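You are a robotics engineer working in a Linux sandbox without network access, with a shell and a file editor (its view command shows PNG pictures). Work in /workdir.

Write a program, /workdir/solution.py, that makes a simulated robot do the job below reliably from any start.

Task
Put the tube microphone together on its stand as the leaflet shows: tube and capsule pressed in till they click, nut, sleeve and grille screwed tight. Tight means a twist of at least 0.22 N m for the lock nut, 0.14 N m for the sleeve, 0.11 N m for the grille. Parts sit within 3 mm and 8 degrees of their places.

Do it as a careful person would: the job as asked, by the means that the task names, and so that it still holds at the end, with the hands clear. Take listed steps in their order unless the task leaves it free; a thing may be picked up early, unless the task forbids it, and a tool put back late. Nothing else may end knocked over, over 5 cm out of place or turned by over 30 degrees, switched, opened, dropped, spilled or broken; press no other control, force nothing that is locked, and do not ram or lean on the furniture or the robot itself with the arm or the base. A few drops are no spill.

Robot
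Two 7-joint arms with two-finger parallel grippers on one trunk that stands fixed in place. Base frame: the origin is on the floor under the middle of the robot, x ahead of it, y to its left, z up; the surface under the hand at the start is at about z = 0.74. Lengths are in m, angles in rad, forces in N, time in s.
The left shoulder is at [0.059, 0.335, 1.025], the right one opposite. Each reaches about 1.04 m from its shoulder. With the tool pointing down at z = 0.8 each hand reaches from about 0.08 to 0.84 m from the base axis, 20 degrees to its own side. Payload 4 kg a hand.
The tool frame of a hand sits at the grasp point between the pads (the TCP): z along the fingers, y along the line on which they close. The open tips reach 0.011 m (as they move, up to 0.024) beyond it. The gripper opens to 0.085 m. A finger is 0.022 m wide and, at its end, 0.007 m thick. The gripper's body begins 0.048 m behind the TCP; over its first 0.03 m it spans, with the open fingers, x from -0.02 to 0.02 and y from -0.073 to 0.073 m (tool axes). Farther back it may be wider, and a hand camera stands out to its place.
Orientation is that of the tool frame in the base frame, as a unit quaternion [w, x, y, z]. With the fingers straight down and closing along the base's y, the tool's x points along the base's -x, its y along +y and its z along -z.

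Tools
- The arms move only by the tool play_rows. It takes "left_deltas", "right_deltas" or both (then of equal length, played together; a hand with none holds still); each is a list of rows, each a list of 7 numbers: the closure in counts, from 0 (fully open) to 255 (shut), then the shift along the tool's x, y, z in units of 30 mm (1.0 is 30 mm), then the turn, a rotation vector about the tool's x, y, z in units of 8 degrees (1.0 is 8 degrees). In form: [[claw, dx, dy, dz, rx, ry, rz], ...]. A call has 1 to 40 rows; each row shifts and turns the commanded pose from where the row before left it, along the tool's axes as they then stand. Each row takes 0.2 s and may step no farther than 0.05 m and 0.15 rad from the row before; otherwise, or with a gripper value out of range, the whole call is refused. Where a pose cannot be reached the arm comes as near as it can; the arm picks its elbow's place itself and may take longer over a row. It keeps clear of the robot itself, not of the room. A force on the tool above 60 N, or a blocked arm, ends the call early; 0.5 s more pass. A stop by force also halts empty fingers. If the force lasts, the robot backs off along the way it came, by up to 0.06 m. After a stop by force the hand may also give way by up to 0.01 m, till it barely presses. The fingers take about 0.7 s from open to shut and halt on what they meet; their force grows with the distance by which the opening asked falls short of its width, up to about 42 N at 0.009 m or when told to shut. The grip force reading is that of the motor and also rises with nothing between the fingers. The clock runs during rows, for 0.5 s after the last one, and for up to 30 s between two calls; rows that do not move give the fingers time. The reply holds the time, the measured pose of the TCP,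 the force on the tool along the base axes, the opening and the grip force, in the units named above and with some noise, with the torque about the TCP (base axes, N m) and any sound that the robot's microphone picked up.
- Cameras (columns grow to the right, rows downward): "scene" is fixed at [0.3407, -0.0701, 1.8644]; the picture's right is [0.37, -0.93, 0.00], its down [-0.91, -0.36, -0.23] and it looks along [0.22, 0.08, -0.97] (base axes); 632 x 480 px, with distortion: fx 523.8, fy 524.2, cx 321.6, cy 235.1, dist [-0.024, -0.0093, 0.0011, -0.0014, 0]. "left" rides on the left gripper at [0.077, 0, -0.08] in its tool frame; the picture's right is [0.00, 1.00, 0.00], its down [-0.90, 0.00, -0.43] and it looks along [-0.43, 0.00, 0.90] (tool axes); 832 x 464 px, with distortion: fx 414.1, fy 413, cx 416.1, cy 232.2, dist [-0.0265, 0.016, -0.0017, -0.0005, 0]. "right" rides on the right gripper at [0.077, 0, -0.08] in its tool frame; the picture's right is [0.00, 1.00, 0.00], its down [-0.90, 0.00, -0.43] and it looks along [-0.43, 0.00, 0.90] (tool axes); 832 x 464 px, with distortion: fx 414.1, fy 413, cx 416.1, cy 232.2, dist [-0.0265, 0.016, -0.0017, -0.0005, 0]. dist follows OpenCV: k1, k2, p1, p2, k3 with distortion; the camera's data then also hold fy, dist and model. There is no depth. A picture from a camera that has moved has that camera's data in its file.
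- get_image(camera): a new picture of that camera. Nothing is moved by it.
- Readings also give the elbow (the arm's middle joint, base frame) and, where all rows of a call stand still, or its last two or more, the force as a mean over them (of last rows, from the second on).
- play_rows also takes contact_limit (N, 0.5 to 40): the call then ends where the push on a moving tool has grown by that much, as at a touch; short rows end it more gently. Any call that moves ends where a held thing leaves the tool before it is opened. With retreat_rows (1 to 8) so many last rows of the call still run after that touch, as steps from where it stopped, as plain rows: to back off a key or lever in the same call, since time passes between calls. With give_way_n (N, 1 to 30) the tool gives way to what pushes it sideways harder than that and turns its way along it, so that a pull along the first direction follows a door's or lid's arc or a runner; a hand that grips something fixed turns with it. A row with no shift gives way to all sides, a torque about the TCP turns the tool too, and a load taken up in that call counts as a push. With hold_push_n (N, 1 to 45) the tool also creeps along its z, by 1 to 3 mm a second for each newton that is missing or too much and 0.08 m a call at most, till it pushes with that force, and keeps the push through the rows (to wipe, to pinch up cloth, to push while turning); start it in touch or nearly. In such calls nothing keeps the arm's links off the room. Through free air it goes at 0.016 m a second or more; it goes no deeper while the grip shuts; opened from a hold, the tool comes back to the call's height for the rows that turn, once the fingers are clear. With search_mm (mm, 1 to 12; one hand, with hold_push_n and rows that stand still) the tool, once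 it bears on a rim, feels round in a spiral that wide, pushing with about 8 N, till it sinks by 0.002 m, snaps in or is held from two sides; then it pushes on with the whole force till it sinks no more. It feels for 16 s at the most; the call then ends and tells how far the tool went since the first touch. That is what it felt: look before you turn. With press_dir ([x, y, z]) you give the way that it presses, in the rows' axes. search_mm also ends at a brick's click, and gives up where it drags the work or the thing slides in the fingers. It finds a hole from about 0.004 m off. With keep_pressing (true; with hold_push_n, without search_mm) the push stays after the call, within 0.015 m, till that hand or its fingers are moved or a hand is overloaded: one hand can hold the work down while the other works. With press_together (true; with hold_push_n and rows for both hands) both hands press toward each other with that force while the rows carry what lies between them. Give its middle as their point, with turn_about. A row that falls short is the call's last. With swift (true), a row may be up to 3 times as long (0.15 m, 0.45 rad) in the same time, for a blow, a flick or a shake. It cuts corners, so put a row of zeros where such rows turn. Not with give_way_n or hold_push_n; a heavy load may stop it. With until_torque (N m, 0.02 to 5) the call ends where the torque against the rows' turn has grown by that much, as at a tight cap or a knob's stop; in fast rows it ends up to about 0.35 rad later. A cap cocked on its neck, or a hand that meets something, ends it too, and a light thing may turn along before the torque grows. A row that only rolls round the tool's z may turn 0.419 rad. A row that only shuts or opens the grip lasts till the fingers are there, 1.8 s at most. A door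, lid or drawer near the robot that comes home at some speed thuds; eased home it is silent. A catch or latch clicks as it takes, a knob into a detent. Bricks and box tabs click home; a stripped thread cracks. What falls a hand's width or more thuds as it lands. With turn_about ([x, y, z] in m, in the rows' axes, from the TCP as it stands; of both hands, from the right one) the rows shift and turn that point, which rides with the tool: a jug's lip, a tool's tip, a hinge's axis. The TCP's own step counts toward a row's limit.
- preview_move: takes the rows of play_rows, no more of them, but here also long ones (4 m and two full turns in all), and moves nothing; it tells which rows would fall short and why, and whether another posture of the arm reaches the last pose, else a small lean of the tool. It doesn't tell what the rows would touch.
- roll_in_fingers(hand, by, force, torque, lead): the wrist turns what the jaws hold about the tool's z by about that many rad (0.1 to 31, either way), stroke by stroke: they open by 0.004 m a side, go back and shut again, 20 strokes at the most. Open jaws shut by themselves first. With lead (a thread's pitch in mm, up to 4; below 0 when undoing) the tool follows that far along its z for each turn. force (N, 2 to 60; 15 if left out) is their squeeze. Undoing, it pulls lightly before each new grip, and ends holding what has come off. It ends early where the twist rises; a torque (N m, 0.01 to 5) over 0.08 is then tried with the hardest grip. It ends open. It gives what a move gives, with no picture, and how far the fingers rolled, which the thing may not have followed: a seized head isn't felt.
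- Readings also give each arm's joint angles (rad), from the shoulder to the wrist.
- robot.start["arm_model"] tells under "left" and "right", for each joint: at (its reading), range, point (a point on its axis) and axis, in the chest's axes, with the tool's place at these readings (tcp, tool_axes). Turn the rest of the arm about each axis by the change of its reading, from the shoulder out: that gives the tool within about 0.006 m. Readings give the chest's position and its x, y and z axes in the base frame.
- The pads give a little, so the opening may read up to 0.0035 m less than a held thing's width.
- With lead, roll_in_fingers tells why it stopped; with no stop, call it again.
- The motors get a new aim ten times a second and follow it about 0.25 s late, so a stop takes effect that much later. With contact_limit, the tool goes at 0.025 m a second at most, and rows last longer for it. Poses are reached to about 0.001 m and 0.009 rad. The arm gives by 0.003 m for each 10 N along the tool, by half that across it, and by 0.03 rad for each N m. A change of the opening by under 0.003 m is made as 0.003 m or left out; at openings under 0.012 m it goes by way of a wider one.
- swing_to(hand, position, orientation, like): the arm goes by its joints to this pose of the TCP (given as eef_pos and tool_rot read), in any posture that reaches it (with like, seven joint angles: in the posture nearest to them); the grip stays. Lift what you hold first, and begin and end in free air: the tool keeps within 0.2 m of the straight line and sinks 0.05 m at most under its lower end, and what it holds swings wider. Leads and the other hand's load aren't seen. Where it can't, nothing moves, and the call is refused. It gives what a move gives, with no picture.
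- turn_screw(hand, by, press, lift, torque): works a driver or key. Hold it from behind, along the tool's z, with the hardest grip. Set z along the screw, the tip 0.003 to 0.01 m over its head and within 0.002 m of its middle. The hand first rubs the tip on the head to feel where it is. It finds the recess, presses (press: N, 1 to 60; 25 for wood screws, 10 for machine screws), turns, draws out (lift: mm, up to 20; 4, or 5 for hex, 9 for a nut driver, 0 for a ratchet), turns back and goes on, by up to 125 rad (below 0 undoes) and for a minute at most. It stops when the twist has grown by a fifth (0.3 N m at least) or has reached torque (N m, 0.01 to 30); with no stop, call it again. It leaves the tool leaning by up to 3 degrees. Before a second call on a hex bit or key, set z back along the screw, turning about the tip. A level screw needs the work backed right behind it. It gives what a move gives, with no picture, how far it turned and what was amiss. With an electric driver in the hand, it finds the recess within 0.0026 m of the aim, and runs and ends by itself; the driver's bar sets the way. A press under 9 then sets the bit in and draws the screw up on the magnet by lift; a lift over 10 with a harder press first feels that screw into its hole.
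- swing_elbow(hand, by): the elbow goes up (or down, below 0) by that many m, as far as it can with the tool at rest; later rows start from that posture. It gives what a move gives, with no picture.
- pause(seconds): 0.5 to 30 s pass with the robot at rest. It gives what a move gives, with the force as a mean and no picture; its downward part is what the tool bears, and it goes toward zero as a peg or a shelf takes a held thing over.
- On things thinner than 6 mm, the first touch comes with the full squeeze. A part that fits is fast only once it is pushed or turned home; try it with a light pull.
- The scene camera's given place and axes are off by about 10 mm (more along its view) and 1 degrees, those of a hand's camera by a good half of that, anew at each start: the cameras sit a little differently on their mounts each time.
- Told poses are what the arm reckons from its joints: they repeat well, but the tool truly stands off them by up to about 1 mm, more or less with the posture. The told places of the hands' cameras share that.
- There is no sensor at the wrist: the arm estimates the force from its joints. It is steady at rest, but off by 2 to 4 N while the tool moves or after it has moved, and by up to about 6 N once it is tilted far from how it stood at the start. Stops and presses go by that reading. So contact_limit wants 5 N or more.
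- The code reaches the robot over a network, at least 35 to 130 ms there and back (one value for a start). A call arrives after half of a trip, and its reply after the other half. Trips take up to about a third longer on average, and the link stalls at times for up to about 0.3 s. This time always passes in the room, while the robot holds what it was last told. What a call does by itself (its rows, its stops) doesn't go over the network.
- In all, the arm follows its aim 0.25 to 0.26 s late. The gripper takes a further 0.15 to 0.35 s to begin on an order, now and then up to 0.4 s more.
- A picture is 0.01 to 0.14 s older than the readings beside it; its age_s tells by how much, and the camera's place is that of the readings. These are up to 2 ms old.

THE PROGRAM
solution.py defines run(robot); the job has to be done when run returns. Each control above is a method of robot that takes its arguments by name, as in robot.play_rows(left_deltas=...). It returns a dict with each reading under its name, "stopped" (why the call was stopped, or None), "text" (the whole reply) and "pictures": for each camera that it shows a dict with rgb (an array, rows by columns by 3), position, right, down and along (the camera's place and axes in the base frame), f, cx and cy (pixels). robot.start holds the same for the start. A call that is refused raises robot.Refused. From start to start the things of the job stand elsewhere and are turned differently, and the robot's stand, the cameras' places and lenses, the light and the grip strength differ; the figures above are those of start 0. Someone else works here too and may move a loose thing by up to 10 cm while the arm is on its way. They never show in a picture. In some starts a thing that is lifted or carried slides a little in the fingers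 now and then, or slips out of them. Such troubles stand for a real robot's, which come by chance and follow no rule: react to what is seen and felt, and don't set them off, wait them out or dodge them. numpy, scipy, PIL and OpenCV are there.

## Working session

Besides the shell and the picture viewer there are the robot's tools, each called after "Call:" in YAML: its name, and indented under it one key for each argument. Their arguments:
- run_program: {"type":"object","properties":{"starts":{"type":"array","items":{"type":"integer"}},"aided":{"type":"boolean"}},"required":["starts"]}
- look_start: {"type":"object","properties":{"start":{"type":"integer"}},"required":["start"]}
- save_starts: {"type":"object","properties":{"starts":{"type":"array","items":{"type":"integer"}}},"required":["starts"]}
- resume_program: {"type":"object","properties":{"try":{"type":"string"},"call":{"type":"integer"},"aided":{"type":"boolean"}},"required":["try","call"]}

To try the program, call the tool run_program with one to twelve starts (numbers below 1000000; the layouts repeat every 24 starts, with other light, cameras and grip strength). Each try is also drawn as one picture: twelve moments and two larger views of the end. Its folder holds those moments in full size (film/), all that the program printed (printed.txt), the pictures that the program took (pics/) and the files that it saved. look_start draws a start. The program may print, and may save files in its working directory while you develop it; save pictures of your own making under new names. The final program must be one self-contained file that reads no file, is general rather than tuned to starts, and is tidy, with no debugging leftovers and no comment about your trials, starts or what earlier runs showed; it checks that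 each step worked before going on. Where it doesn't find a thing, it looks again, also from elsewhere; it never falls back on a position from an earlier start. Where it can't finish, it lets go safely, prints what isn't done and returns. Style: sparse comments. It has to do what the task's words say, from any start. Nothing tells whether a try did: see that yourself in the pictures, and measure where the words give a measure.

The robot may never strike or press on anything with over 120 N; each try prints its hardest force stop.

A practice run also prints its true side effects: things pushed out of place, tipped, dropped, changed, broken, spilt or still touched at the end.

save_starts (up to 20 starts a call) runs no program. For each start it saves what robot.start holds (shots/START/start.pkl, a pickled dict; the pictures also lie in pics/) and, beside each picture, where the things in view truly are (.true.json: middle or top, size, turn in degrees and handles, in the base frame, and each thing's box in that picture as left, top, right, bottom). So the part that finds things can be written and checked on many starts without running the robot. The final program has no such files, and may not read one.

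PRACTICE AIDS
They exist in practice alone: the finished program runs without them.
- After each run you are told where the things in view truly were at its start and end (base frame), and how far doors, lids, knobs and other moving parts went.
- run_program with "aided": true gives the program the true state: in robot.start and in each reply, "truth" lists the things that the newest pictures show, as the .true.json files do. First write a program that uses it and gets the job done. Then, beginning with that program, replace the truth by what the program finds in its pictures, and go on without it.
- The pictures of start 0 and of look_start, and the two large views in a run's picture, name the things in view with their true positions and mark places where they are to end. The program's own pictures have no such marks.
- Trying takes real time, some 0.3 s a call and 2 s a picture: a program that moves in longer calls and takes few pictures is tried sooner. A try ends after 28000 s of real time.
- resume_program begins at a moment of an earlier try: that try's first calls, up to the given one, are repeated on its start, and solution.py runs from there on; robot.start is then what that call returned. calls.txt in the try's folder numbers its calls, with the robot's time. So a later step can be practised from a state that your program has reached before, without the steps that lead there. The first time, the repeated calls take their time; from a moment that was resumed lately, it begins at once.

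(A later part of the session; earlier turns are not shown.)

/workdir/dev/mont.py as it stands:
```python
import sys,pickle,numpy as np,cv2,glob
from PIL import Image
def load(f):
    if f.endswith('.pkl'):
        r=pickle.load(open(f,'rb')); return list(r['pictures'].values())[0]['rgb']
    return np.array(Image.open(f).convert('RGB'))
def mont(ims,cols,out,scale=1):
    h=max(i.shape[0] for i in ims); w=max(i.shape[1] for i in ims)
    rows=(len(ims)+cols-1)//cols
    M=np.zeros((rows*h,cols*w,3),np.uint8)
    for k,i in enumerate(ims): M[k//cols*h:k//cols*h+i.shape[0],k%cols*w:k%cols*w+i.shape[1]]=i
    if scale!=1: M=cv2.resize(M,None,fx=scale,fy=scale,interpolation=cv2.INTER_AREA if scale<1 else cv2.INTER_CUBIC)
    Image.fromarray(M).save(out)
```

```bash
cd /workdir; cat src/60_job.py
```

```text
# ---------------------------------------------------------------- the job

class Thread:
    """Where a screwed part is gripped (mm), its turns, the push that keeps what is below from spinning, and its twist."""

    def __init__(self, low, bite, turns, push, twist):
        self.low, self.bite, self.turns, self.push, self.twist = low * MM, bite * MM, turns, push, twist


THREADS = {"nut": Thread(4, 8, 6, 5, 0.22), "sleeve": Thread(60, 10, 3, 18, 0.14), "grille": Thread(20, 10, 3, 17, 0.11)}
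PLUGS = ("tube", "capsule")
ASIDES = (0, 0, 5, -5, 9, -9)
SIDE_VIEWS = {(0.09, 0.08, 0): 0, (0.06, 0.04, 0): 1, (0.09, 0.14, 0.04): 0.5}  # aside, back, down: cost
SQUEEZE, HOME = 12 * MM, 2.5 * MM
STIFFNESS = 1400  # N for each m by which the commanded pose lies beyond a firm stop
FAST, SLOW = 0.4, 0.05  # rad a row
STEPS = {"ring": "rubber ring on the spigot", "mount": "shock mount on the post", "nut": "lock nut screwed tight",
         "body": "body in the cup", "tube": "tube pressed in", "sleeve": "sleeve screwed tight",
         "capsule": "capsule pressed in", "grille": "grille screwed tight", "filter": "pop filter in its socket"}


def orbit(local, angle):
    """The step that turns the tool about the z axis of the frame in which its pose is given."""
    change = inv(local) @ spin(Z, angle) @ local
    return np.r_[change[:3, 3], turn_of(change[:3, :3])]


class Job(Scout):
    def __init__(self, robot):
        super().__init__(robot)
        self.done, self.last_place = [], np.array([0.6, 0, TABLE])
        self.dislike, self.wound, self.reseated = collections.Counter(), 0, set()

    def assemble(self):
        self.explore()
        for name in PARTS:
            self.dislike.clear()
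            for _ in range(9):
                try:
                    if self.work_on(name):
                        break
                except Trouble as trouble:
                    print(f"{name}: {trouble}; trying again")
                    self.recover()
            else:
                raise Trouble(f"the {name} could not be fitted")
            self.done.append(name)

    def work_on(self, name):
        """Takes the next step with a part; tells whether that finished it."""
        bench, holding = self.bench, [hand for hand in self.hands if hand.cargo]
        for lost in ("base", name):
            if lost in bench.missing:
                self.find(lost, bench.poses[lost][:3, 3] if lost in bench.poses else self.last_place)
        if name in bench.fitted:
            home = self.inspect(self.nearest_hand(bench.seat(name)[:3, 3]), name)
        elif holding:
            home = self.place(holding[0])
        else:
            plan = self.approach(name)
            self.pick(name, plan)
            if not plan.place:
                self.put_down(plan.hand)
                return False
            home = self.place(plan.hand)
        if name in THREADS:
            self.screw(name)
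        elif not home or name in PLUGS and not self.clicked():
            self.push_home(name)
        return True

    def recover(self):
        """Gets the hands free, with whatever they still hold put down."""
        for hand in self.hands:
            if hand.cargo and hand.holds(hand.grasp.width):
                hand.slide(raised(hand.pose, 0.03 + PARTS[hand.cargo].sinks * self.over_seat(hand)), contact_limit=15)
                with contextlib.suppress(Trouble):
                    self.put_down(hand)
                    continue
            if hand.cargo and not hand.holds(hand.grasp.width):
                self.lose(hand)
            if not hand.cargo and hand.side not in self.parked:
                hand.grip(max(hand.asked, hand.width + 0.012 * hand.holds(hand.width)))
                hand.slide(backed(hand.pose, 0.05), contact_limit=15)

    def over_seat(self, hand):
        place = apply(inv(self.bench.seat(hand.cargo)) @ hand.pose, hand.held[:3, 3])
        return norm(place[:2]) < 0.012 and place[2] < PARTS[hand.cargo].sinks + 0.015

    def lose(self, hand):
        """The part has left the fingers: it may be on its seat, or anywhere."""
        if self.over_seat(hand):
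            self.bench.fitted[hand.cargo] = inv(self.bench.poses["base"]) @ self.bench.seat(hand.cargo)
        else:
            self.bench.missing.add(hand.cargo)
        self.last_place = hand.pose[:3, 3]
        hand.let_go(hand.grasp.width + 0.008)

    # ------------------------------------------------------------ picking up

    def choose(self, name, earlier):
        dislike = self.dislike.copy()
        if earlier:
            dislike[earlier.hand.side, earlier.grasp.key] -= 0.5
        unsure = name in PLUGS and stands(self.bench.poses[name])  # its ends can be told apart only where it lies
        plan = Plan() if unsure else plan_transfer(self.hands, self.bench, name, dislike)
        if plan.cost > 3.5:
            shift = plan_shift(self.hands, self.bench, name, dislike)
            plan = shift if shift.cost + 1.5 < plan.cost else plan
        if not np.isfinite(plan.cost):
            self.bench.missing.add(name)
            raise Trouble("no way to grip it")
        return plan

    def confirm(self, name, view, reach, anywhere=False):
        if not self.spot(name, view, reach, anywhere):
            self.bench.missing.add(name)
            raise Trouble("it is not where it was")

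    def middle_of(self, name):
        return apply(self.bench.poses[name], PARTS[name].middle)

    def orient_tube(self):
        """Looks squarely at the side of the tube, where its two ends can be told apart."""
        middle, poses = self.middle_of("tube"), self.bench.poses
        views = self.views_of(self.nearest_hand(middle), middle, 0.17, (0, 15), ("tube",), across=poses["tube"][:3, 2])
        if views:
            self.confirm("tube", views[-1], 8 * MM, anywhere=True)
            poses["tube"] = tube_way_round(poses["tube"], views)
        return middle if norm(self.middle_of("tube") - middle) > 0.025 else self.middle_of("tube")

    def approach(self, name):
        """Plans how to take a part, and plans again from a close look until the plan stands."""
        plan, oriented_at = None, np.zeros(3)
        for looks in range(5):
            if name == "tube" and norm(self.middle_of(name) - oriented_at) > 0.011:
                plan, oriented_at = None, self.orient_tube()
                continue
            earlier, plan = plan, self.choose(name, plan)
            hand, stand_off = plan.hand, backed(plan.pick.tool, STAND_OFF)
            hand.grip(plan.pick.opening)
            off, askew = apart(hand.pose, stand_off)
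            if not earlier or off > 0.02 or askew > 0.2:
                self.go(hand, stand_off, plan.pick.posture)
            if earlier and (off < 0.05 and askew < 0.7 or looks > 2):
                return plan
            view = hand.picture()
            self.confirm(name, view, 8 * MM, anywhere=True)
            for other, pose in list(self.bench.poses.items()):
                if other not in (name, "base") and SHAPES[other].hull.at(pose).distance(self.middle_of(name)) < 0.07:
                    self.spot(other, view, 3 * MM)
        raise Trouble("it does not stay in one place")

    def pick(self, name, plan):
        hand, poses, width = plan.hand, self.bench.poses, plan.grasp.width
        grasp = Grasp(inv(level(poses[name])) @ plan.pick.tool, width, 0, plan.grasp.key)
        hand.move(backed(plan.pick.tool, STAND_OFF / 2))
        self.confirm(name, hand.picture(), 3 * MM)
        tool = level(poses[name]) @ grasp.tool
        self.dislike[hand.side, grasp.key] += 1.5
        if hand.slide(tool, step=0.01, contact_limit=8):
            raise Trouble("the hand touched something on its way")
        hand.move(tool, within=0.8 * MM)
        hand.grip(width - (4 * MM if name == "ring" or grasp.key[0] == "ends" else SQUEEZE))
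        if not hand.holds(width):
            hand.grip(plan.pick.opening)
            raise Trouble("the fingers did not shut on it")
        self.dislike[hand.side, grasp.key] -= 1.5
        hand.take(name, grasp, level(poses.pop(name)))
        if hand.slide(raised(hand.pose, 0.05), step=0.008, contact_limit=30):
            raise Trouble(f"it could not be lifted: {hand.reading['stopped']}")
        if not stands(hand.pose @ hand.held):
            self.glance(hand)

    def put_down(self, hand):
        name = hand.cargo
        move = rate_lays(hand, self.bench, name, hand.grasp, hand.pose[:3, 3])
        if not np.isfinite(move.cost):
            raise Trouble("no place to put it down")
        self.go(hand, raised(move.tool, 0.05), move.posture)
        self.glance(hand)
        rest = move.tool @ inv(hand.grasp.tool)
        drop = apply(hand.pose @ hand.held, PARTS[name].middle)[2] - apply(rest, PARTS[name].middle)[2]
        self.lower(hand, raised(hand.pose, 0.003 - drop))
        self.bench.poses[name] = rest
        hand.let_go(move.opening)
        hand.move(backed(hand.pose, 0.05), within=5 * MM)

    # ------------------------------------------------------------ setting a part on its seat

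    def place(self, hand):
        """Sets the held part on its seat and lets go; tells whether it is right down."""
        name, part = hand.cargo, PARTS[hand.cargo]
        for attempt in range(len(ASIDES) if name in KEYED else 3):
            move = cheapest(rate_places(hand, self.bench, name, hand.grasp, [self.bench.seat(name)],
                                        KEYED.get(name, ROUND), part.sinks + RISE))
            if not np.isfinite(move.cost):
                raise Trouble("the hand cannot bring it to its seat")
            tool = self.line_up(hand, move, attempt > 0)
            if tool is None:
                hand.move(raised(hand.pose, 0.04), within=5 * MM)
                self.find("base", self.bench.poses["base"][:3, 3])
            elif self.feel_in(hand, tool, attempt):
                break
            else:
                hand.move(raised(tool, part.sinks + RISE), within=5 * MM)
        else:
            self.dislike[hand.side, hand.grasp.key] += 1
            raise Trouble("it does not go onto its seat")
        if name in PLUGS and not self.clicked() or name == "filter":
            self.press(hand, tool, 25 if name in PLUGS else 20)
        if not hand.holds(hand.grasp.width):
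            raise Trouble("it has left the fingers")
        self.bench.fitted[name] = inv(self.bench.poses["base"]) @ self.bench.seat(name)
        hand.let_go(move.opening)
        hand.move(backed(hand.pose, 0.05), within=5 * MM)
        self.wound = 0
        return self.inspect(hand, name, hand.picture(), part.proud if name in THREADS else HOME)

    def line_up(self, hand, move, doubt):
        """Brings the held part just over its seat; gives the tool's pose with it seated, or None if the base is gone."""
        name, part, views = hand.cargo, PARTS[hand.cargo], []
        aside = self.side_view(hand, raised(move.tool, part.sinks + RISE))
        if np.isfinite(aside.cost):
            self.go(hand, aside.tool, aside.posture)
            views.append(self.glance(hand))
            if not self.sight_base(views, name):
                return None
        hover = raised(self.seating(hand, move.tool), part.sinks + RISE)
        self.go(hand, hover, move.posture)
        for height in (part.sinks + 0.012, part.sinks + 0.003):
            views.append(self.glance(hand, doubt))
            if not self.sight_base(views, name):
                return None
            tool = self.seating(hand, move.tool)
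            hand.move(raised(tool, height), step=0.012, within=0.8 * MM)
        return tool

    def side_view(self, hand, hover):
        """A Move beside the pose over the seat, from where the camera sees the base past the held part."""
        tools = np.array([raised(hover, -down) @ frame((0, side * y, -back)) for y, back, down in SIDE_VIEWS for side in (1, -1)])
        paths, obstacles = np.stack([tools, (tools + hover) / 2, np.broadcast_to(hover, tools.shape)], 1), self.obstacles(hand)
        cost, postures = hand.rate(paths, obstacles)
        cost += np.where(hand.gap(np.nan_to_num(postures), obstacles) > 0.02, np.repeat([*SIDE_VIEWS.values()], 2), np.inf)
        foot = np.r_[self.bench.seat(hand.cargo)[:2, 3], TABLE + 0.04]
        sights = np.array([apply(inv(tool @ CAMERA), foot) for tool in tools])
        cost += 1.5 * (np.abs(sights[:, :2]) > sights[:, 2:] * (0.9, 0.5)).any(1)
        return cheapest(Move(c, tool, hand.width, q) for c, tool, q in zip(cost, tools, postures))

    def seating(self, hand, near):
        """The tool pose, near a given one, at which the held part is on its seat."""
        seat = self.bench.seat(hand.cargo)
        angle = heading((inv(seat) @ near @ hand.held)[:3, 0])
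        angle = min(KEYED.get(hand.cargo, [angle]), key=lambda option: abs(wrapped(option - angle)))
        tool = seat @ spin(Z, angle) @ inv(hand.held)
        if apart(tool, near)[1] > 12 * DEG:
            hand.grasp.tool = inv(hand.held)
            if not np.isfinite(rate_places(hand, self.bench, hand.cargo, hand.grasp, [seat], [angle], RISE)[0].cost):
                raise Trouble("it has turned too far in the fingers")
        return tool

    def lower(self, hand, tool, limit=6):
        """Down until the held part bears on something; gives how far above the pose the tool then is."""
        hand.slide(raised(tool, -0.006), step=0.0015, contact_limit=limit)
        return hand.pose[2, 3] - tool[2, 3]

    def feel_in(self, hand, tool, attempt):
        """Lowers the held part and feels for its seat; tells whether it went in."""
        name, part = hand.cargo, PARTS[hand.cargo]
        hand.sounds = hand.other.sounds = ""

        def proud(slack=0):
            return hand.pose[2, 3] - tool[2, 3] > part.proud + slack and hand.holds(hand.grasp.width)

        if name == "filter" and ASIDES[attempt]:  # its foot is hardest to place by sight along the fingers
            tool = shifted(tool, unit(tool[:3, 2] * (1, 1, 0)) * ASIDES[attempt] * MM)
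            hand.move(raised(tool, part.sinks + 0.003), within=0.8 * MM)
        self.lower(hand, tool)
        if proud():
            self.glance(hand, name == "mount")
            tool = raised(tool, self.seating(hand, tool)[2, 3] - tool[2, 3])
        if proud() and name == "mount":  # a harder push on its eye would only tip it in the fingers
            return False
        if proud():
            self.lower(hand, tool, 9)
        if not proud():
            return True
        felt = hand.play([np.zeros(6)] * 3, hold_push_n=9, press_dir=(-hand.pose[2, :3]).tolist(), search_mm=4)["stopped"]
        return not proud(1.5 * MM * ("two sides" in (felt or "")))

    def inspect(self, hand, name, view=None, home=HOME):
        """Makes sure by sight that a part is on its seat, and tells whether it is right down; looks again if in doubt."""
        bench = self.bench
        if view and self.accept(name, self.sight_seated(name, [view], False), home):
            return True
        views = self.views_of(hand, apply(bench.seat(name), PARTS[name].middle), 0.2, (45, 45), (name,))
        if not views or not self.sight_base(views[:1], name):
            bench.missing.add("base")
            raise Trouble("the base is not where it was")
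        sightings = [self.sight_seated(name, views, askew) for askew in (False, True)]
        for proud in (home, PARTS[name].proud):
            if any(self.accept(name, sighting, proud) for sighting in sightings):
                return proud == home
        del bench.fitted[name]
        self.last_place, sighting = bench.seat(name)[:3, 3], best_of(sightings)
        if sighting.credible:
            bench.poses[name] = sighting.pose
        else:
            bench.missing.add(name)
        raise Trouble("it is not on its seat")

    def accept(self, name, sighting, proud):
        """If a sighting shows a part on its seat, notes how it sits there."""
        seat = self.bench.seat(name)
        off = inv(seat) @ sighting.pose
        askew = norm(turn_of(off[:3, :3])[:3 if name in KEYED else 2])
        if not sighting.credible or norm(off[:2, 3]) > 3 * MM or off[2, 3] > proud or askew > 5 * DEG:
            return False
        play = frame(off[:3, 3] * ((1, 1, 0) if name in ("mount", "body") else (0, 0, name in (*THREADS, "filter"))))
        self.bench.fitted[name] = inv(self.bench.poses["base"]) @ seat @ play @ spin(Z, heading(off[:3, 0]) * (name == "mount"))
        return True

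    # ------------------------------------------------------------ pressing and screwing

    def clicked(self):
        return any(sound in self.hands[0].sounds for sound in ("snap", "click"))

    def press(self, hand, tool, *forces):
        """Pushes straight down to a pose's height with each of the forces in turn until it clicks, and eases off."""
        at_rest = hand.read("wrist_force")[2]
        for force in forces:
            more = max(force - hand.read("wrist_force")[2] + at_rest, 2)
            hand.sink(max(hand.pose[2, 3] - tool[2, 3], 0) + more / STIFFNESS, min(more + 6, 40))
            if self.clicked():
                break
        hand.slide(hand.pose, step=0.006)

    def push_home(self, name):
        """Pushes on a seated part with the shut fingers; if that doesn't bring it down, it is to be taken off again."""
        bench, plan = self.bench, plan_push(self.hands, self.bench, name)
        if not np.isfinite(plan.cost):
            raise Trouble("no hand can push on it")
        hand, local = plan.hand, inv(bench.seat(name)) @ plan.pick.tool
        proud = bench.pose(name)[2, 3] - bench.seat(name)[2, 3]
        self.go(hand, raised(plan.pick.tool, 0.05), plan.pick.posture)
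        self.sight_base([hand.picture()], name)
        hand.grip(0)
        tool = bench.seat(name) @ local
        hand.move(raised(tool, proud + 0.008), within=0.8 * MM)
        self.lower(hand, tool)
        if name not in PLUGS:
            self.press(hand, tool, 25)
        elif not self.clicked():
            self.press(hand, tool, 30, 44, 54)
        hand.move(raised(tool, 0.05), within=5 * MM)
        hand.grip(0.05)
        silent = name in PLUGS and not self.clicked()
        if not self.inspect(hand, name, hand.picture()) or silent and name not in self.reseated:
            self.reseated.add(name)
            bench.poses[name] = bench.pose(name)
            del bench.fitted[name]
            raise Trouble("it does not go home")
        if silent:
            print(f"the {name} is pressed fully home, but no click was heard")

    def screw(self, name):
        """Runs a part down its thread and tightens it."""
        thread = THREADS[name]
        plan = plan_strokes(self.hands, self.bench, name, thread.low, thread.bite)
        if not np.isfinite(plan.cost):
            raise Trouble("no hand can turn it")
        hand = plan.hand
        hand.grip(plan.pick.opening)
        self.go(hand, backed(plan.pick.tool, 0.05), plan.pick.posture)
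        if not self.sight_base([hand.picture()], None):
            self.bench.missing.add("base")
            raise Trouble("the base is not where it was")
        start = self.bench.seat(name) @ plan.grasp.tool
        if hand.slide(start, step=0.01, contact_limit=8):
            raise Trouble("the hand touched something on its way")
        while (left := thread.turns * 2 * np.pi - 0.6 - self.wound) > 0.3:
            self.wound += max(self.stroke(plan, start, left, FAST, thread.push, 0.6)[0], 0.3)
        tight = self.tighten(plan, start, thread)
        hand.move(backed(start, 0.05), within=5 * MM)
        if not self.inspect(hand, name, hand.picture()):
            self.wound = 0
            raise Trouble("it has not gone down its thread")
        if not tight:
            raise Trouble("it does not get tight")

    def tighten(self, plan, start, thread):
        """Turns slowly until more than the twist asked for has stopped the hand twice running, then a little more."""
        stalled = False
        for attempt in range(15):
            push, before = thread.push + 2.5 * (attempt // 5), stalled
            stalled = self.stroke(plan, start, 0.5 if before else 1.35, SLOW, push, max(thread.twist + 0.04, 0.17))[1]
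            if stalled and before:
                self.stroke(plan, start, 0.3, SLOW, push, 0.7)
                return True
        return False

    def stroke(self, plan, start, most, speed, push, twist):
        """Grips, turns while pushing down, lets go and turns back. Gives the angle, and whether the twist ended it."""
        hand, local, width = plan.hand, plan.grasp.tool, plan.grasp.width
        fastest, still = 0.14 if plan.grasp.key else FAST, [np.zeros(6)]
        speed = min(speed, fastest)
        angle = min(most, plan.place, 31 / (1 / speed + 1 / fastest))

        def arc(by, step):
            rows = int(abs(by) / step) + 1
            return [orbit(local, by / rows)] * rows

        hand.move(start, within=0.8 * MM)
        forth, back = still * 6 + arc(-angle, speed), still + arc(angle, fastest)
        stopped = hand.play(forth + back, [width - SQUEEZE] * len(forth) + [plan.pick.opening] * len(back),
                            hold_push_n=push, press_dir=(-start[2, :3]).tolist(), until_torque=twist)["stopped"]
        if not stopped:
            return angle, False
        gripping = hand.holds(width)
        turned = (0.5 - heading((local @ inv(start) @ hand.pose @ inv(local))[:3, 0])) % (2 * np.pi) - 0.5
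        hand.grip(plan.pick.opening)
        if turned > 0.2:
            hand.play(arc(turned, fastest))
        return turned if gripping else angle, gripping and "torque" in stopped

    def finish(self):
        """Leaves the hands empty and clear."""
        self.recover()
        for hand in self.hands:
            if hand.cargo:
                hand.slide(raised(hand.pose, TABLE - hand.pose[2, 3]), step=0.01, contact_limit=6)
                hand.let_go(hand.grasp.width + 0.012)
                hand.slide(backed(hand.pose, 0.05), contact_limit=10)
            with contextlib.suppress(Trouble):
                self.park(hand)


def run(robot):
    job = Job(robot)
    try:
        job.assemble()
    except (Trouble, ArithmeticError, LookupError, ValueError) as trouble:
        print(f"Stopped: {trouble}")
    with contextlib.suppress(Trouble):
        job.finish()
    left = [step for name, step in STEPS.items() if name not in job.done]
    print("Not done: " + "; ".join(left) if left else "The microphone is assembled.")
```

```bash
cd /workdir; cat dev/full.py dev/chaos.py dev/cfg.py dev/build.py dev/t61.py dev/t18.py dev/sub.py
```

```text
_run, _Job = run, Job
def run(robot):
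    global Job
    job = begin(robot)
    if STATE:
        job.explore = lambda: None; work = job.work_on; done = list(job.done); job.done = []
        job.work_on = lambda name: name in done or work(name)
    Job = lambda robot: job
    try: _run(SPY)
    except Abort: say('ABORTED')
    print(f'calls {SPY.n} real {_time.time() - T0:.0f}s')
MAXT = 5
TN = dict(ring='rubber ring', mount='shock mount', nut='lock nut', body='microphone body', tube='vacuum tube', sleeve='sleeve', capsule='capsule', grille='grille', filter='pop filter')
DROPPED = set(); DROP = globals().get('DROP') or list(TN)
def tell(name, tag):
    for cam in ('scene', 'left', 'right'):
        r = SPY._r.get_image(camera=cam) if False else SPY.get_image(camera=cam)
        T = r.get('truth'); T = T if isinstance(T, list) else T.get('things', [])
        for t in T:
            if t['name'] == TN[name]:
                note('TRUTH', tag, name, t['centre'], 'yaw', t['yaw'], 'tilt', t['tilt'], t.get('foot_top_z')); return t
    note('TRUTH', tag, name, 'unseen')
@patch(Job, 'place')
def _(old, self, hand):
    name = hand.cargo
    if name in DROPPED or name not in DROP: return old(self, hand)
    DROPPED.add(name); B = self.bench
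    rng = np.random.default_rng(int(abs(B.poses['base'][0, 3]) * 100) * 100 + len(self.done) + SALT)
    move = cheapest(rate_places(hand, B, name, hand.grasp, [B.seat(name)], KEYED.get(name, ROUND), PARTS[name].sinks + RISE))
    disc = rng.random() < DISC_SHARE and name not in ('mount', 'filter')
    for _ in range(300):
        share = rng.uniform(0, 1); tool = part_way(hand.pose, move.tool, share) @ spin(Y, rng.normal(0, 15) * DEG)
        a = rng.uniform(0, 6.28)
        xy = B.disc()[0][:2] + 0.066 * np.array([np.cos(a), np.sin(a)]) if disc else hand.pose[:2, 3] + share * (move.tool[:2, 3] - hand.pose[:2, 3])
        if not disc and norm(xy - B.disc()[0][:2]) < 0.12 and _ < 200: continue
        pts = apply(tool @ hand.held, SHAPES[name].edges[:, :3]); mid = apply(tool @ hand.held, PARTS[name].middle)
        tool = shifted(tool, np.r_[xy - mid[:2], TABLE + 0.014 * disc + rng.uniform(0.025, 0.09) - pts[:, 2].min()])
        cost, q = hand.rate(tool[None, None], self.obstacles(hand))
        if np.isfinite(cost[0]) and hand.gap(q, self.obstacles(hand))[0] > 0.008: break
    else: return old(self, hand)
    self.go(hand, tool, q[0]); w = hand.asked
    hand.play([np.zeros(6)] * 6, [hand.width + 0.006] * 6); hand.call('pause', seconds=2); hand.grip(w)
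    note('DROP', name, 'disc' if disc else 'table', show(tool @ hand.held), 'disc at', B.disc()[0].round(3)); tell(name, 'dropped')
    raise Trouble('test drop')
@patch(Job, 'find')
def _(old, self, name, near):
    try: old(self, name, near)
    finally:
        if name in TN:
            name in self.bench.poses and note('FOUND', name, name in self.bench.missing, self.middle_of(name).round(3), 'tilt', round(np.degrees(np.arccos(np.clip(self.bench.poses[name][2, 2], -1, 1)))))
            tell(name, 'found')
_slanted = slanted
def slanted(*a): s = _slanted(*a); note('slanted', show(s.pose), sg(s)); return s
SALT=0; DISC_SHARE=0.4
import sys,glob,base64
src=''.join(open(f).read() for f in sorted(glob.glob('/workdir/src/*.py')))
if len(sys.argv)>1:
    st=[a for a in sys.argv[1:] if a.endswith('.pkl')]
    src+=f'\nSTATE={base64.b64encode(open(st[0],"rb").read()) if st else None!r}\n'+open('/workdir/dev/wrap.py').read()
    for a in sys.argv[1:]:
        if a.endswith('.py'): src+='\n'+open(a).read()
compile(src,'solution.py','exec')
open('/workdir/solution.py','w').write(src)
from t52 import *
class S(Scout):
    def __init__(s,b): s.bench=b
for r,sets in (('032_start251',[(288,290),(292,297),(305,307),(309,311),(337,340)]),('032_start257',[(308,310),(357,360),(312,314,317,321,323,325)])):
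    b,H=load(r,'grille'); b.missing.add('grille'); s=S(b)
    for ns in sets:
        V=[hview(r,n,H,0.054) for n in ns]; t=time.time(); x=s.hunt('grille',V,True); print(r,ns,show(x.pose),round(x.support,2),round(x.colour,2),round(time.time()-t,1))
        if ns in ((292,297),(309,311),(357,360)):
            t=time.time(); x=slanted(SHAPES['grille'],np.array([0.437,-0.02,TABLE] if '257' in r else [0.63,-0.01,TABLE]),V,b.screens('grille')); print('   slanted',show(x.pose),round(x.support,2),round(x.colour,2),round(time.time()-t,1))
from common import *
def fingers(v,w):
    half,tip=w/2,fingertip(w)
    hand=Solids.one(frame((0,0,-0.063)),(0.02,half/2+0.052,0.015))
    for side in (1,-1):
        hand += Solids.one(frame((0, side * (half + 0.0035), tip - 0.0188)), (0.011, 0.0035, 0.0188))
        hand += Solids.one(frame((0, side * (half + 0.008), tip - 0.027)), (0.008, 0.007, 0.014))
        hand += Solids.one(frame((0, side * (half + 0.018), tip - 0.052)), (0.016, 0.019, 0.014))
    return hand.at(v.tool)
def load(r,tag):
    s=pickle.load(open(sorted(glob.glob(f'{rundir(r)}/state_*{tag}*.pkl'))[0],'rb')); b=Bench(); vars(b).update(s['bench']); return b,{h['side']:h for h in s['hands']}
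def hview(r,n,H,w=None):
    side=[l.split()[2] for l in open(rundir(r)+'/log.txt') if l.startswith(f'#{n} ')][0]
    v=runview(r,n,H[side]['mount']); v.table=H[side]['table']
    if w is not None: v.blockers=fingers(v,w)
    return v
def save(ims,c,name='a'):
    ims=ims+[ims[0]*0]*(-len(ims)%c); cv2.imwrite(f'/workdir/pics/{name}.png',np.vstack([np.hstack(ims[k:k+c]) for k in range(0,len(ims),c)])[...,::-1])
if __name__=='__main__':
    b,H=load('025_start36','mount'); ims=[]
    for n in (65,67,69,72):
        v=hview('025_start36',n,H,0.054)
        im=(255*(np.clip(v.raw,0,255)/255.)**0.5).astype(np.uint8)[130:464,170:620]
        ims.append(cv2.resize(im,None,fx=2,fy=2,interpolation=cv2.INTER_CUBIC))
    save(ims,2)
def sub(f,a,b):
    f='/workdir/'+f; s=open(f).read(); assert s.count(a)==1,(f,a,s.count(a)); open(f,'w').write(s.replace(a,b))
def between(f,a,b,new):
    f='/workdir/'+f; s=open(f).read(); assert s.count(a)==1,(f,a,s.count(a)); i=s.index(a); j=s.index(b,i+1) if b else len(s); open(f,'w').write(s[:i]+new+s[j:])
```

```bash
cd /workdir; python3 dev/build.py; cat dev/wrap.py | cut -c1-220; cat dev/t52.py dev/common.py | cut -c1-240
```

```text
# ================= dev harness
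import pickle, base64, time as _time, os
np.set_printoptions(suppress=True, linewidth=200, precision=4)
class Spy:
    def __init__(self, robot, n=0):
        self._r = robot; self.start = robot.start; self.Refused = robot.Refused; self.n = n; self.f = open('log.txt', 'w'); self.loud = False
    def __getattr__(self, name):
        def call(**k):
            short = {a: (f'{len(b)} rows claw {b[-1][0]:.0f} sum {np.sum(b,0)[1:].round(2)}' if a.endswith('deltas') else np.round(b, 3).tolist() if isinstance(b, list) else b) for a, b in k.items() if a != 'like'}
            try: r = getattr(self._r, name)(**k)
            except self.Refused as e:
                self.f.write(f'REFUSED {name} {short} {e}\n'); self.f.flush(); raise
            self.n += 1
            h = k.get('hand') or ('left' if 'left_deltas' in k else 'right' if 'right_deltas' in k else None)
            line = f'#{self.n} {name} ' + ' '.join(f'{b}' if a.endswith('deltas') or a in ('hand', 'camera') else f'{a}={b}' for a, b in short.items() if name != 'swing_to' or a == 'hand')
            if 'time' in r: line += f' t={r["time"]}'
            if h: line += f' pos={r[h+"_eef_pos"]} F={r[h+"_wrist_force"]} T={r[h+"_wrist_torque"]} w={r[h+"_gripper_width"]} g={r[h+"_gripper_force"]}'
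            extra = [l for l in r['text'].split('\n') if l and not l.startswith(('left_', 'right_', 'time:', 'chest')) and 'joints allow' not in l] if name != 'get_image' else []
            other = {a: b for a, b in r.items() if not a.startswith(('left_', 'right_', 'chest')) and a not in ('time', 'text', 'pictures', 'taken', 'truth', 'stopped') and 'joints allow' not in a and b}
            line += f' | {extra} {list(other)}' if extra or other else ''
            self.f.write(line + '\n'); self.f.flush()
            if self.loud: print(line)
            return r
        return call
def say(*a):
    print(*a); SPY.f.write('  ' + ' '.join(map(str, a)) + '\n'); SPY.f.flush()
def show(p): return f'{(p[:3,3]/MM).round(1)} z={p[:3,2].round(3)} hx={heading(p[:3,0])/DEG:.1f}'
def overlay(tag, views, items, others=Solids(), size=480):
    ims = []
    for v in views:
        im = (255*(np.clip(v.rgb, 0, 255)/255.)**0.6).astype(np.uint8)
        U = [v.outline(s, p, others)[1] for s, p in items]; allu = np.vstack(U)
        if len(allu) == 0: allu = np.array([[0, 0], v.size])
        c = (allu.min(0)+allu.max(0))/2; r = (allu.max(0)-allu.min(0)).max()/2*1.1+12; zoom = size/2/r; o = c-r
        im = cv2.warpAffine(im, np.array([[zoom, 0, -o[0]*zoom], [0, zoom, -o[1]*zoom]]), (size, size), flags=cv2.INTER_CUBIC)
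        for u in U:
            for a in u: cv2.circle(im, tuple(int(t) for t in np.round((a-o)*zoom*16)), 10, (0, 255, 0), -1, cv2.LINE_AA, 4)
        cv2.putText(im, f'{SPY.n} {tag}', (4, 16), 0, 0.55, (255, 255, 0), 1, cv2.LINE_AA)
        ims.append(im)
    overlay.k += 1
    cv2.imwrite(f'ov_{SPY.n:03d}_{overlay.k:03d}_{tag}.jpg', ims[-1][..., ::-1])
overlay.k = 0
def note(*a): SPY.f.write('  ' + ' '.join(map(str, a)) + '\n'); SPY.f.flush()
def patch(cls, name):
    def deco(f):
        old = getattr(cls, name); setattr(cls, name, lambda self, *a, **k: f(old, self, *a, **k))
    return deco
def sg(s): return f'sup {s.support:.2f} col {s.colour:.2f}' + ('' if s.credible else ' NO')
LAST = []
_best_of = best_of
def best_of(s): b = _best_of(s); LAST[:] = [b, list(s)]; return b
_refine = refine
SUP = []
def refine(*a, **k): r = _refine(*a, **k); SUP.append(r[1]); del SUP[:-5]; return r
_calibrate = calibrate
def calibrate(views, base):
    r = _calibrate(views, base); note('calibrate', (r[0][:3, 3] / MM).round(1), (turn_of(r[0][:3, :3]) / DEG).round(2), show(r[1]), np.round(r[2:], 2)); return r
@patch(Job, 'hunt')
def _(old, self, name, views, upset):
    s = old(self, name, views, upset); note('hunt', name, s.pose is not None and show(s.pose), sg(s)); return s
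@patch(Job, 'spot')
def _(old, self, name, view, *a, **k):
    p = self.bench.poses[name]; ok = old(self, name, view, *a, **k); s = LAST[0]
    if name == 'filter' and self.in_holder(): note('spot filter in holder', ok, round(SUP[-1], 2)); overlay('spot_filter', [view], [(SHAPES[name], self.bench.poses[name])], self.bench.screens(name)); return ok
    note('spot', name, show(s.pose), 'moved', ((s.pose[:3, 3] - p[:3, 3]) / MM).round(1), round(apart(s.pose, p)[1] / DEG, 1), sg(s), [round(float(x.support), 2) for x in LAST[1]])
    overlay('spot_' + name, [view], [(self.bench.shape(name), s.pose)], self.bench.screens(name)); return ok
@patch(Job, 'fit_held')
def _(old, self, hand, view, doubt):
    h = old(self, hand, view, doubt); d = inv(hand.held) @ h
    note('held', hand.cargo, 'slid', ((h[:3, 3] - hand.held[:3, 3]) / MM).round(1), 'turned', (turn_of(h[:3, :3] @ hand.held[:3, :3].T) / DEG).round(1), 'sup', np.round(SUP[-2:], 2))
    overlay('held_' + hand.cargo, [view], [(SHAPES[hand.cargo], view.tool @ h)], self.bench.screens()); return h
@patch(Job, 'sight_base')
def _(old, self, views, name):
    B = self.bench; p = B.poses['base']; b = BEARERS.get(name); ok = old(self, views, name); q = B.poses['base']
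    note('base', 'moved', ((q[:3, 3] - p[:3, 3]) / MM).round(1), round(wrapped(heading(q[:3, 0]) - heading(p[:3, 0])) / DEG, 2), 'sup', np.round(SUP[-3 if b and ok else -2:], 2), (B.fitted[b][:3, 3] / MM).round(1) if b e
    overlay('base', views[-1:], [(B.shape('base'), q)], B.screens('base')); return ok
@patch(Job, 'sight_seated')
def _(old, self, name, views, askew):
    s = old(self, name, views, askew); note('seated', name, show(inv(self.bench.seat(name)) @ s.pose), sg(s), len(views), askew)
    overlay('seated_' + name, views[-1:], [(SHAPES[name], s.pose)], self.bench.screens(name)); return s
@patch(Job, 'choose')
def _(old, self, name, e):
    t = _time.time(); p = old(self, name, e); note('plan', name, round(p.cost, 1), p.hand.side, p.grasp.key, 'direct' if p.place else 'SHIFT', f'open {p.pick.opening / MM:.0f} {_time.time() - t:.0f}s'); return p
@patch(Job, 'lower')
def _(old, self, hand, tool, *a):
    r = old(self, hand, tool, *a); note('lowered', hand.cargo, round(r / MM, 1)); return r
@patch(Job, 'stroke')
def _(old, self, plan, *a):
    r = old(self, plan, *a); note('stroke', plan.grasp.key, np.round(a[1:], 2), '->', round(r[0], 2), int(r[1])); return r
@patch(Job, 'recover')
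def _(old, self):
    e = sys.exc_info()[1]; note('RECOVER', e)
    if e is not None:
        k = len(self.done); TROUBLES[k] += 1
        if TROUBLES[k] > MAXT or _time.time() - T0 > 5000: raise Abort()
    return old(self)
class Abort(BaseException): pass
TROUBLES = collections.Counter(); MAXT = 3
@patch(Job, 'assemble')
def _(old, self):
    try: return old(self)
    except Exception:
        import traceback; say(traceback.format_exc()[-1500:]); raise
@patch(Job, 'work_on')
def _(old, self, name):
    checkpoint(self, name); note('==', name, f'real {_time.time() - T0:.0f}s'); return old(self, name)
@patch(Job, 'place')
def _(old, self, hand): return old(self, hand)
import sys; T0 = _time.time()
def checkpoint(job, tag, **more):
    job.hands[0].call('pause', seconds=0.5)
    keep = lambda d: {k: v for k, v in d.items() if k not in ('robot', 'other', 'reading', 'hands', 'bench', 'chain', 'grasp', 'unexplored', 'explore', 'work_on')}
    pickle.dump(dict(job=keep(vars(job)), bench=vars(job.bench), hands=[keep(vars(h)) for h in job.hands], chains=[vars(h.chain) for h in job.hands], n=SPY.n, more=more), open(f'state_{SPY.n:03d}_{tag}.pkl', 'wb'))
def restore(robot):
    global SPY
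    s = pickle.loads(base64.b64decode(STATE)); SPY = Spy(robot, s['n'])
    job = Job.__new__(Job); vars(job).update(s['job']); job.bench = Bench(); job.unexplored = Solids(); vars(job.bench).update(s['bench']); job.hands = []
    for d, c in zip(s['hands'], s['chains']):
        h = Hand.__new__(Hand); vars(h).update(d); h.robot = SPY; h.reading = robot.start; h.grasp = None; 'aim' in d or h.lose_aim(); h.chain = Chain.__new__(Chain); vars(h.chain).update(c); job.hands.append(h)
    job.hands[0].other, job.hands[1].other = job.hands[::-1]
    job.more = s['more']; vars(job).setdefault('wound', 0); vars(job).setdefault('reseated', set())
    return job
def begin(robot):
    global SPY
    if STATE: return restore(robot)
    SPY = Spy(robot); return Job(SPY)
def truth(job, *names, cam='scene'):
    r = SPY.get_image(camera=cam)
    say('TRUTH', *[f"{t['name']} {t['centre']} yaw {t['yaw']} tilt {t['tilt']} ft {t.get('foot_top_z')};" for t in (r.get('truth') or {} if isinstance(r.get('truth'), list) else (r.get('truth') or {}).get('things', [])) 
def inbase(job, hand): return show(inv(job.bench.poses['base']) @ hand.pose @ hand.held)
_twr = tube_way_round
def tube_way_round(p, v):
    q = _twr(p, v); note('tube way', 'kept' if dot(q[:3, 2], p[:3, 2]) > 0 else 'FLIPPED', show(q)); return q
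from t18 import *
def crop(r,n,p,half,size=400,g=0.7):
    b,H=load(r,'ring'); v=hview(r,n,H); uv=v.pixels(np.array(p)); z=size/2/half
    return cv2.warpAffine((255*(v.raw/255.)**g).astype(np.uint8),np.array([[z,0,-z*(uv[0]-half)],[0,z,-z*(uv[1]-half)]],float),(size,size),flags=cv2.INTER_CUBIC)
def calls(r,a,b): return [n for n in (int(l.split()[0][1:]) for l in open(rundir(r)+'/log.txt') if l.startswith('#') and 'get_image' in l) if a<=n<=b]
if __name__=='__main__':
    print(calls('029_start247',70,106),calls('029_start263',172,190))
    ims=[crop('029_start247',n,(0.483,-0.003,0.75),70) for n in calls('029_start247',70,106) if n in (79,95) or n>102][:4]
    ims+=[crop('029_start263',n,(0.597,-0.091,0.75),100) for n in calls('029_start263',172,190)][:4]
    save(ims,4)
import glob,pickle,sys,os,time,json
for _f in sorted(glob.glob('/workdir/src/*.py')): exec(compile(open(_f).read(),_f,'exec'))
sys.path.insert(0,'/workdir/dev')
from mont import mont
np.set_printoptions(suppress=True,linewidth=200,precision=4)
def oldviews(d,h):
    x=np.load(d+'/he.npy'); out=[]
    for f in sorted(glob.glob(f'{d}/snap*{h}.pkl')):
        l,r=pickle.load(open(f,'rb')); v=View(r['pictures'][h],nudge(x)); v.reading=l; v.raw=r['pictures'][h]['rgb']; out.append(v)
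    return out
def draw(v,items,crop=None,zoom=3,size=None,others=Solids()):
    im=(255*(np.clip(v.rgb,0,255)/255.)**0.6).astype(np.uint8)
    U=[v.outline(s,p,others)[1] for s,p in items]
    allu=np.vstack(U+[np.zeros((0,2))])
    if crop is None: 
        if len(allu)==0: allu=np.array([[0,0],v.size])
        c=(allu.min(0)+allu.max(0))/2; r=(allu.max(0)-allu.min(0)).max()/2*1.1+8; crop=(c[0]-r,c[1]-r,2*r,2*r)
    if size: zoom=size/crop[2]
    A=np.array([[zoom,0,-crop[0]*zoom],[0,zoom,-crop[1]*zoom]],float)
    im=cv2.warpAffine(im,A,(int(round(crop[2]*zoom)),int(round(crop[3]*zoom))),flags=cv2.INTER_CUBIC)
    for k,u in enumerate(U):
        for a in u: cv2.circle(im,tuple(int(t) for t in np.round((a-crop[:2])*zoom*16)),12,[(0,255,0),(255,0,255),(0,255,255),(255,255,0)][k%4],-1,cv2.LINE_AA,4)
    return im
def P(x,y,z,yaw=0): return frame((x,y,z),turn(Z*yaw*DEG))
def lying(name,x,y,yaw,r,mid): return P(x,y,TABLE+r*MM,yaw)@spin(Y,90*DEG)@frame((0,0,-mid*MM))
from PIL import Image
def rundir(r): return glob.glob(f'/workdir/runs/{r}*')[0]
def runview(r,n,mount=np.eye(4),cam=None):
    f=glob.glob(f'{rundir(r)}/pics/{n:03d}_{cam or "*"}.png')[0]; d=json.load(open(f[:-3]+'json')); d['rgb']=np.array(Image.open(f).convert('RGB'))
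    v=View(d,mount); v.tool=v.told@inv(CAMERA); v.raw=d['rgb']; return v
def state(r,tag): return pickle.load(open(glob.glob(f'{rundir(r)}/state_*{tag}.pkl')[-1],'rb'))
def show(p): return f'{(p[:3,3]/MM).round(2)} z={p[:3,2].round(3)} hx={heading(p[:3,0])/DEG:.1f}'
def runview(r,n,mount=np.eye(4),cam=None):
    d=rundir(r); calls=[int(l.split()[0][1:]) for l in open(d+'/log.txt') if l.startswith('#') and 'get_image' in l]
    F=sorted(f for f in glob.glob(d+'/pics/*.png') if not os.path.basename(f).startswith('000_')); F.sort(key=lambda f:int(os.path.basename(f).split('_')[0]))
    f=F[len(F)-len(calls)+calls.index(n)]; d=json.load(open(f[:-3]+'json')); d['rgb']=np.array(Image.open(f).convert('RGB'))
    v=View(d,mount); v.tool=v.told@inv(CAMERA); v.raw=d['rgb']; return v
```

```bash
cd /workdir; grep -n "nut" runs/033_start264/log.txt | cut -c1-170 | head -60
```

```text
31:  hunt nut [573.  171.4 739.8] z=[ 0. -0.  1.] hx=0.0 sup 0.41 col 0.98
198:  == nut real 750s
199:  plan nut 0.9 left (10, 0) direct open 52 1s
203:  hunt nut [571.9 170.9 740. ] z=[-0. -0.  1.] hx=-0.0 sup 0.50 col 0.95
204:  spot nut [571.8 171.  739.8] z=[-0. -0.  1.] hx=0.0 moved [-1.2 -0.4  0. ] 0.0 sup 0.52 col 0.95 [0.52]
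205:  plan nut 0.4 left (10, 0) direct open 52 0s
208:  spot nut [571.9 171.5 739.9] z=[ 0. -0.  1.] hx=0.0 moved [0.1 0.6 0.1] 0.0 sup 0.36 col 0.95 [0.36]
216:  DROP nut table [588.5 128.1 810.2] z=[ 0.286 -0.054  0.957] hx=4.9 disc at [0.679 0.025 0.754]
220:  TRUTH dropped nut unseen
225:  == nut real 770s
230:  hunt nut [462.5 133.4 758. ] z=[ 0. -0. -1.] hx=-0.0 sup 0.47 col 0.97
235:  hunt nut [463.6 133.4 758.3] z=[-0. -0. -1.] hx=-0.0 sup 0.34 col 0.97
237:  FOUND nut False [0.464 0.133 0.749] tilt 180
241:  TRUTH found nut unseen
242:  plan nut 1.6 left (60, 0) SHIFT open 52 2s
246:  hunt nut [463.5 133.6 740. ] z=[-0.  0.  1.] hx=-0.0 sup 0.31 col 0.78
247:  spot nut [463.4 133.  758.3] z=[-0.  0. -1.] hx=-0.0 moved [-0.2 -0.4 -0. ] 0.0 sup 0.31 col 0.95 [0.31]
249:  plan nut 1.1 left (60, 0) SHIFT open 52 1s
252:  spot nut [463.2 133.5 758.2] z=[-0.  0. -1.] hx=-0.0 moved [-0.3  0.5 -0. ] 0.0 sup 0.29 col 0.95 [0.29]
260:  == nut real 813s
266:  == nut real 817s
272:  hunt nut [464.5 130.6 757.9] z=[-0.  0. -1.] hx=0.0 sup 0.58 col 0.97
277:  hunt nut [453.   51.9 757.9] z=[-0. -0. -1.] hx=-0.0 sup 0.23 col 0.92
279:  FOUND nut False [0.453 0.052 0.749] tilt 0
283:  TRUTH found nut unseen
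284:  plan nut 1.0 left (-10, 0) direct open 52 1s
288:  hunt nut [451.8  51.  740. ] z=[-0. -0.  1.] hx=-0.0 sup 0.25 col 0.78
289:  spot nut [451.9  51.  740. ] z=[0. 0. 1.] hx=-0.0 moved [-1.1 -0.9  0. ] 0.0 sup 0.25 col 0.78 [0.25]
291:  plan nut 0.4 left (-10, 0) direct open 52 1s
294:  spot nut [452.   51.3 740. ] z=[-0.  0.  1.] hx=-0.0 moved [0.1 0.3 0. ] 0.0 sup 0.18 col 0.90 [0.18]
302:  held nut slid [-1.1  0.  -0.1] turned [-0.  -3.8  0. ] sup [0.29 0.33]
306:  held nut slid [ 0.1 -0.2 -0.2] turned [ 0. -0.  0.] sup [0.36 0.35]
310:  held nut slid [ 0.1  0.1 -0.1] turned [-0.  0. -0.] sup [0.35 0.24]
314:  lowered nut 8.1
318:  seated nut [-0.1 -0.3  7.7] z=[ 0.    -0.001  1.   ] hx=-0.0 sup 0.21 col 0.76 1 False
446:  seated nut [ 0.  -0.  -3.2] z=[-0. -0.  1.] hx=-0.0 sup 0.00 col 0.02 NO 1 False
457:  == nut real 1166s
474:  seated nut [-0.1  0.2 -0.1] z=[-0.  0.  1.] hx=0.0 sup 0.07 col 0.13 NO 2 False
475:  seated nut [-3.6 -4.1 13.9] z=[ 0.098 -0.104  0.99 ] hx=0.3 sup 0.08 col 0.09 NO 2 True
479:  == nut real 1238s
484:  hunt nut [505.3  54.  754. ] z=[-0.984 -0.178  0.   ] hx=7.3 sup 0.37 col 0.89
490:  hunt nut [563.2  -7.3 768.8] z=[0.98  0.147 0.131] hx=-170.7 sup 0.21 col 0.68
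492:  FOUND nut False [ 0.572 -0.006  0.77 ] tilt 82
494:  TRUTH found nut [0.572, -0.007, 0.769] yaw -57.0 tilt 81 [0.75, 0.788]
495:  plan nut 2.2 right (90, 0) SHIFT open 52 2s
499:  hunt nut [488.5  76.  740. ] z=[0. 0. 1.] hx=0.0 sup 0.29 col 0.43
500:  spot nut [564.2  -7.4 771. ] z=[0.975 0.159 0.153] hx=-169.8 moved [ 1.1 -0.1  2.2] 1.5 sup 0.32 col 0.22 NO [0.32]
```

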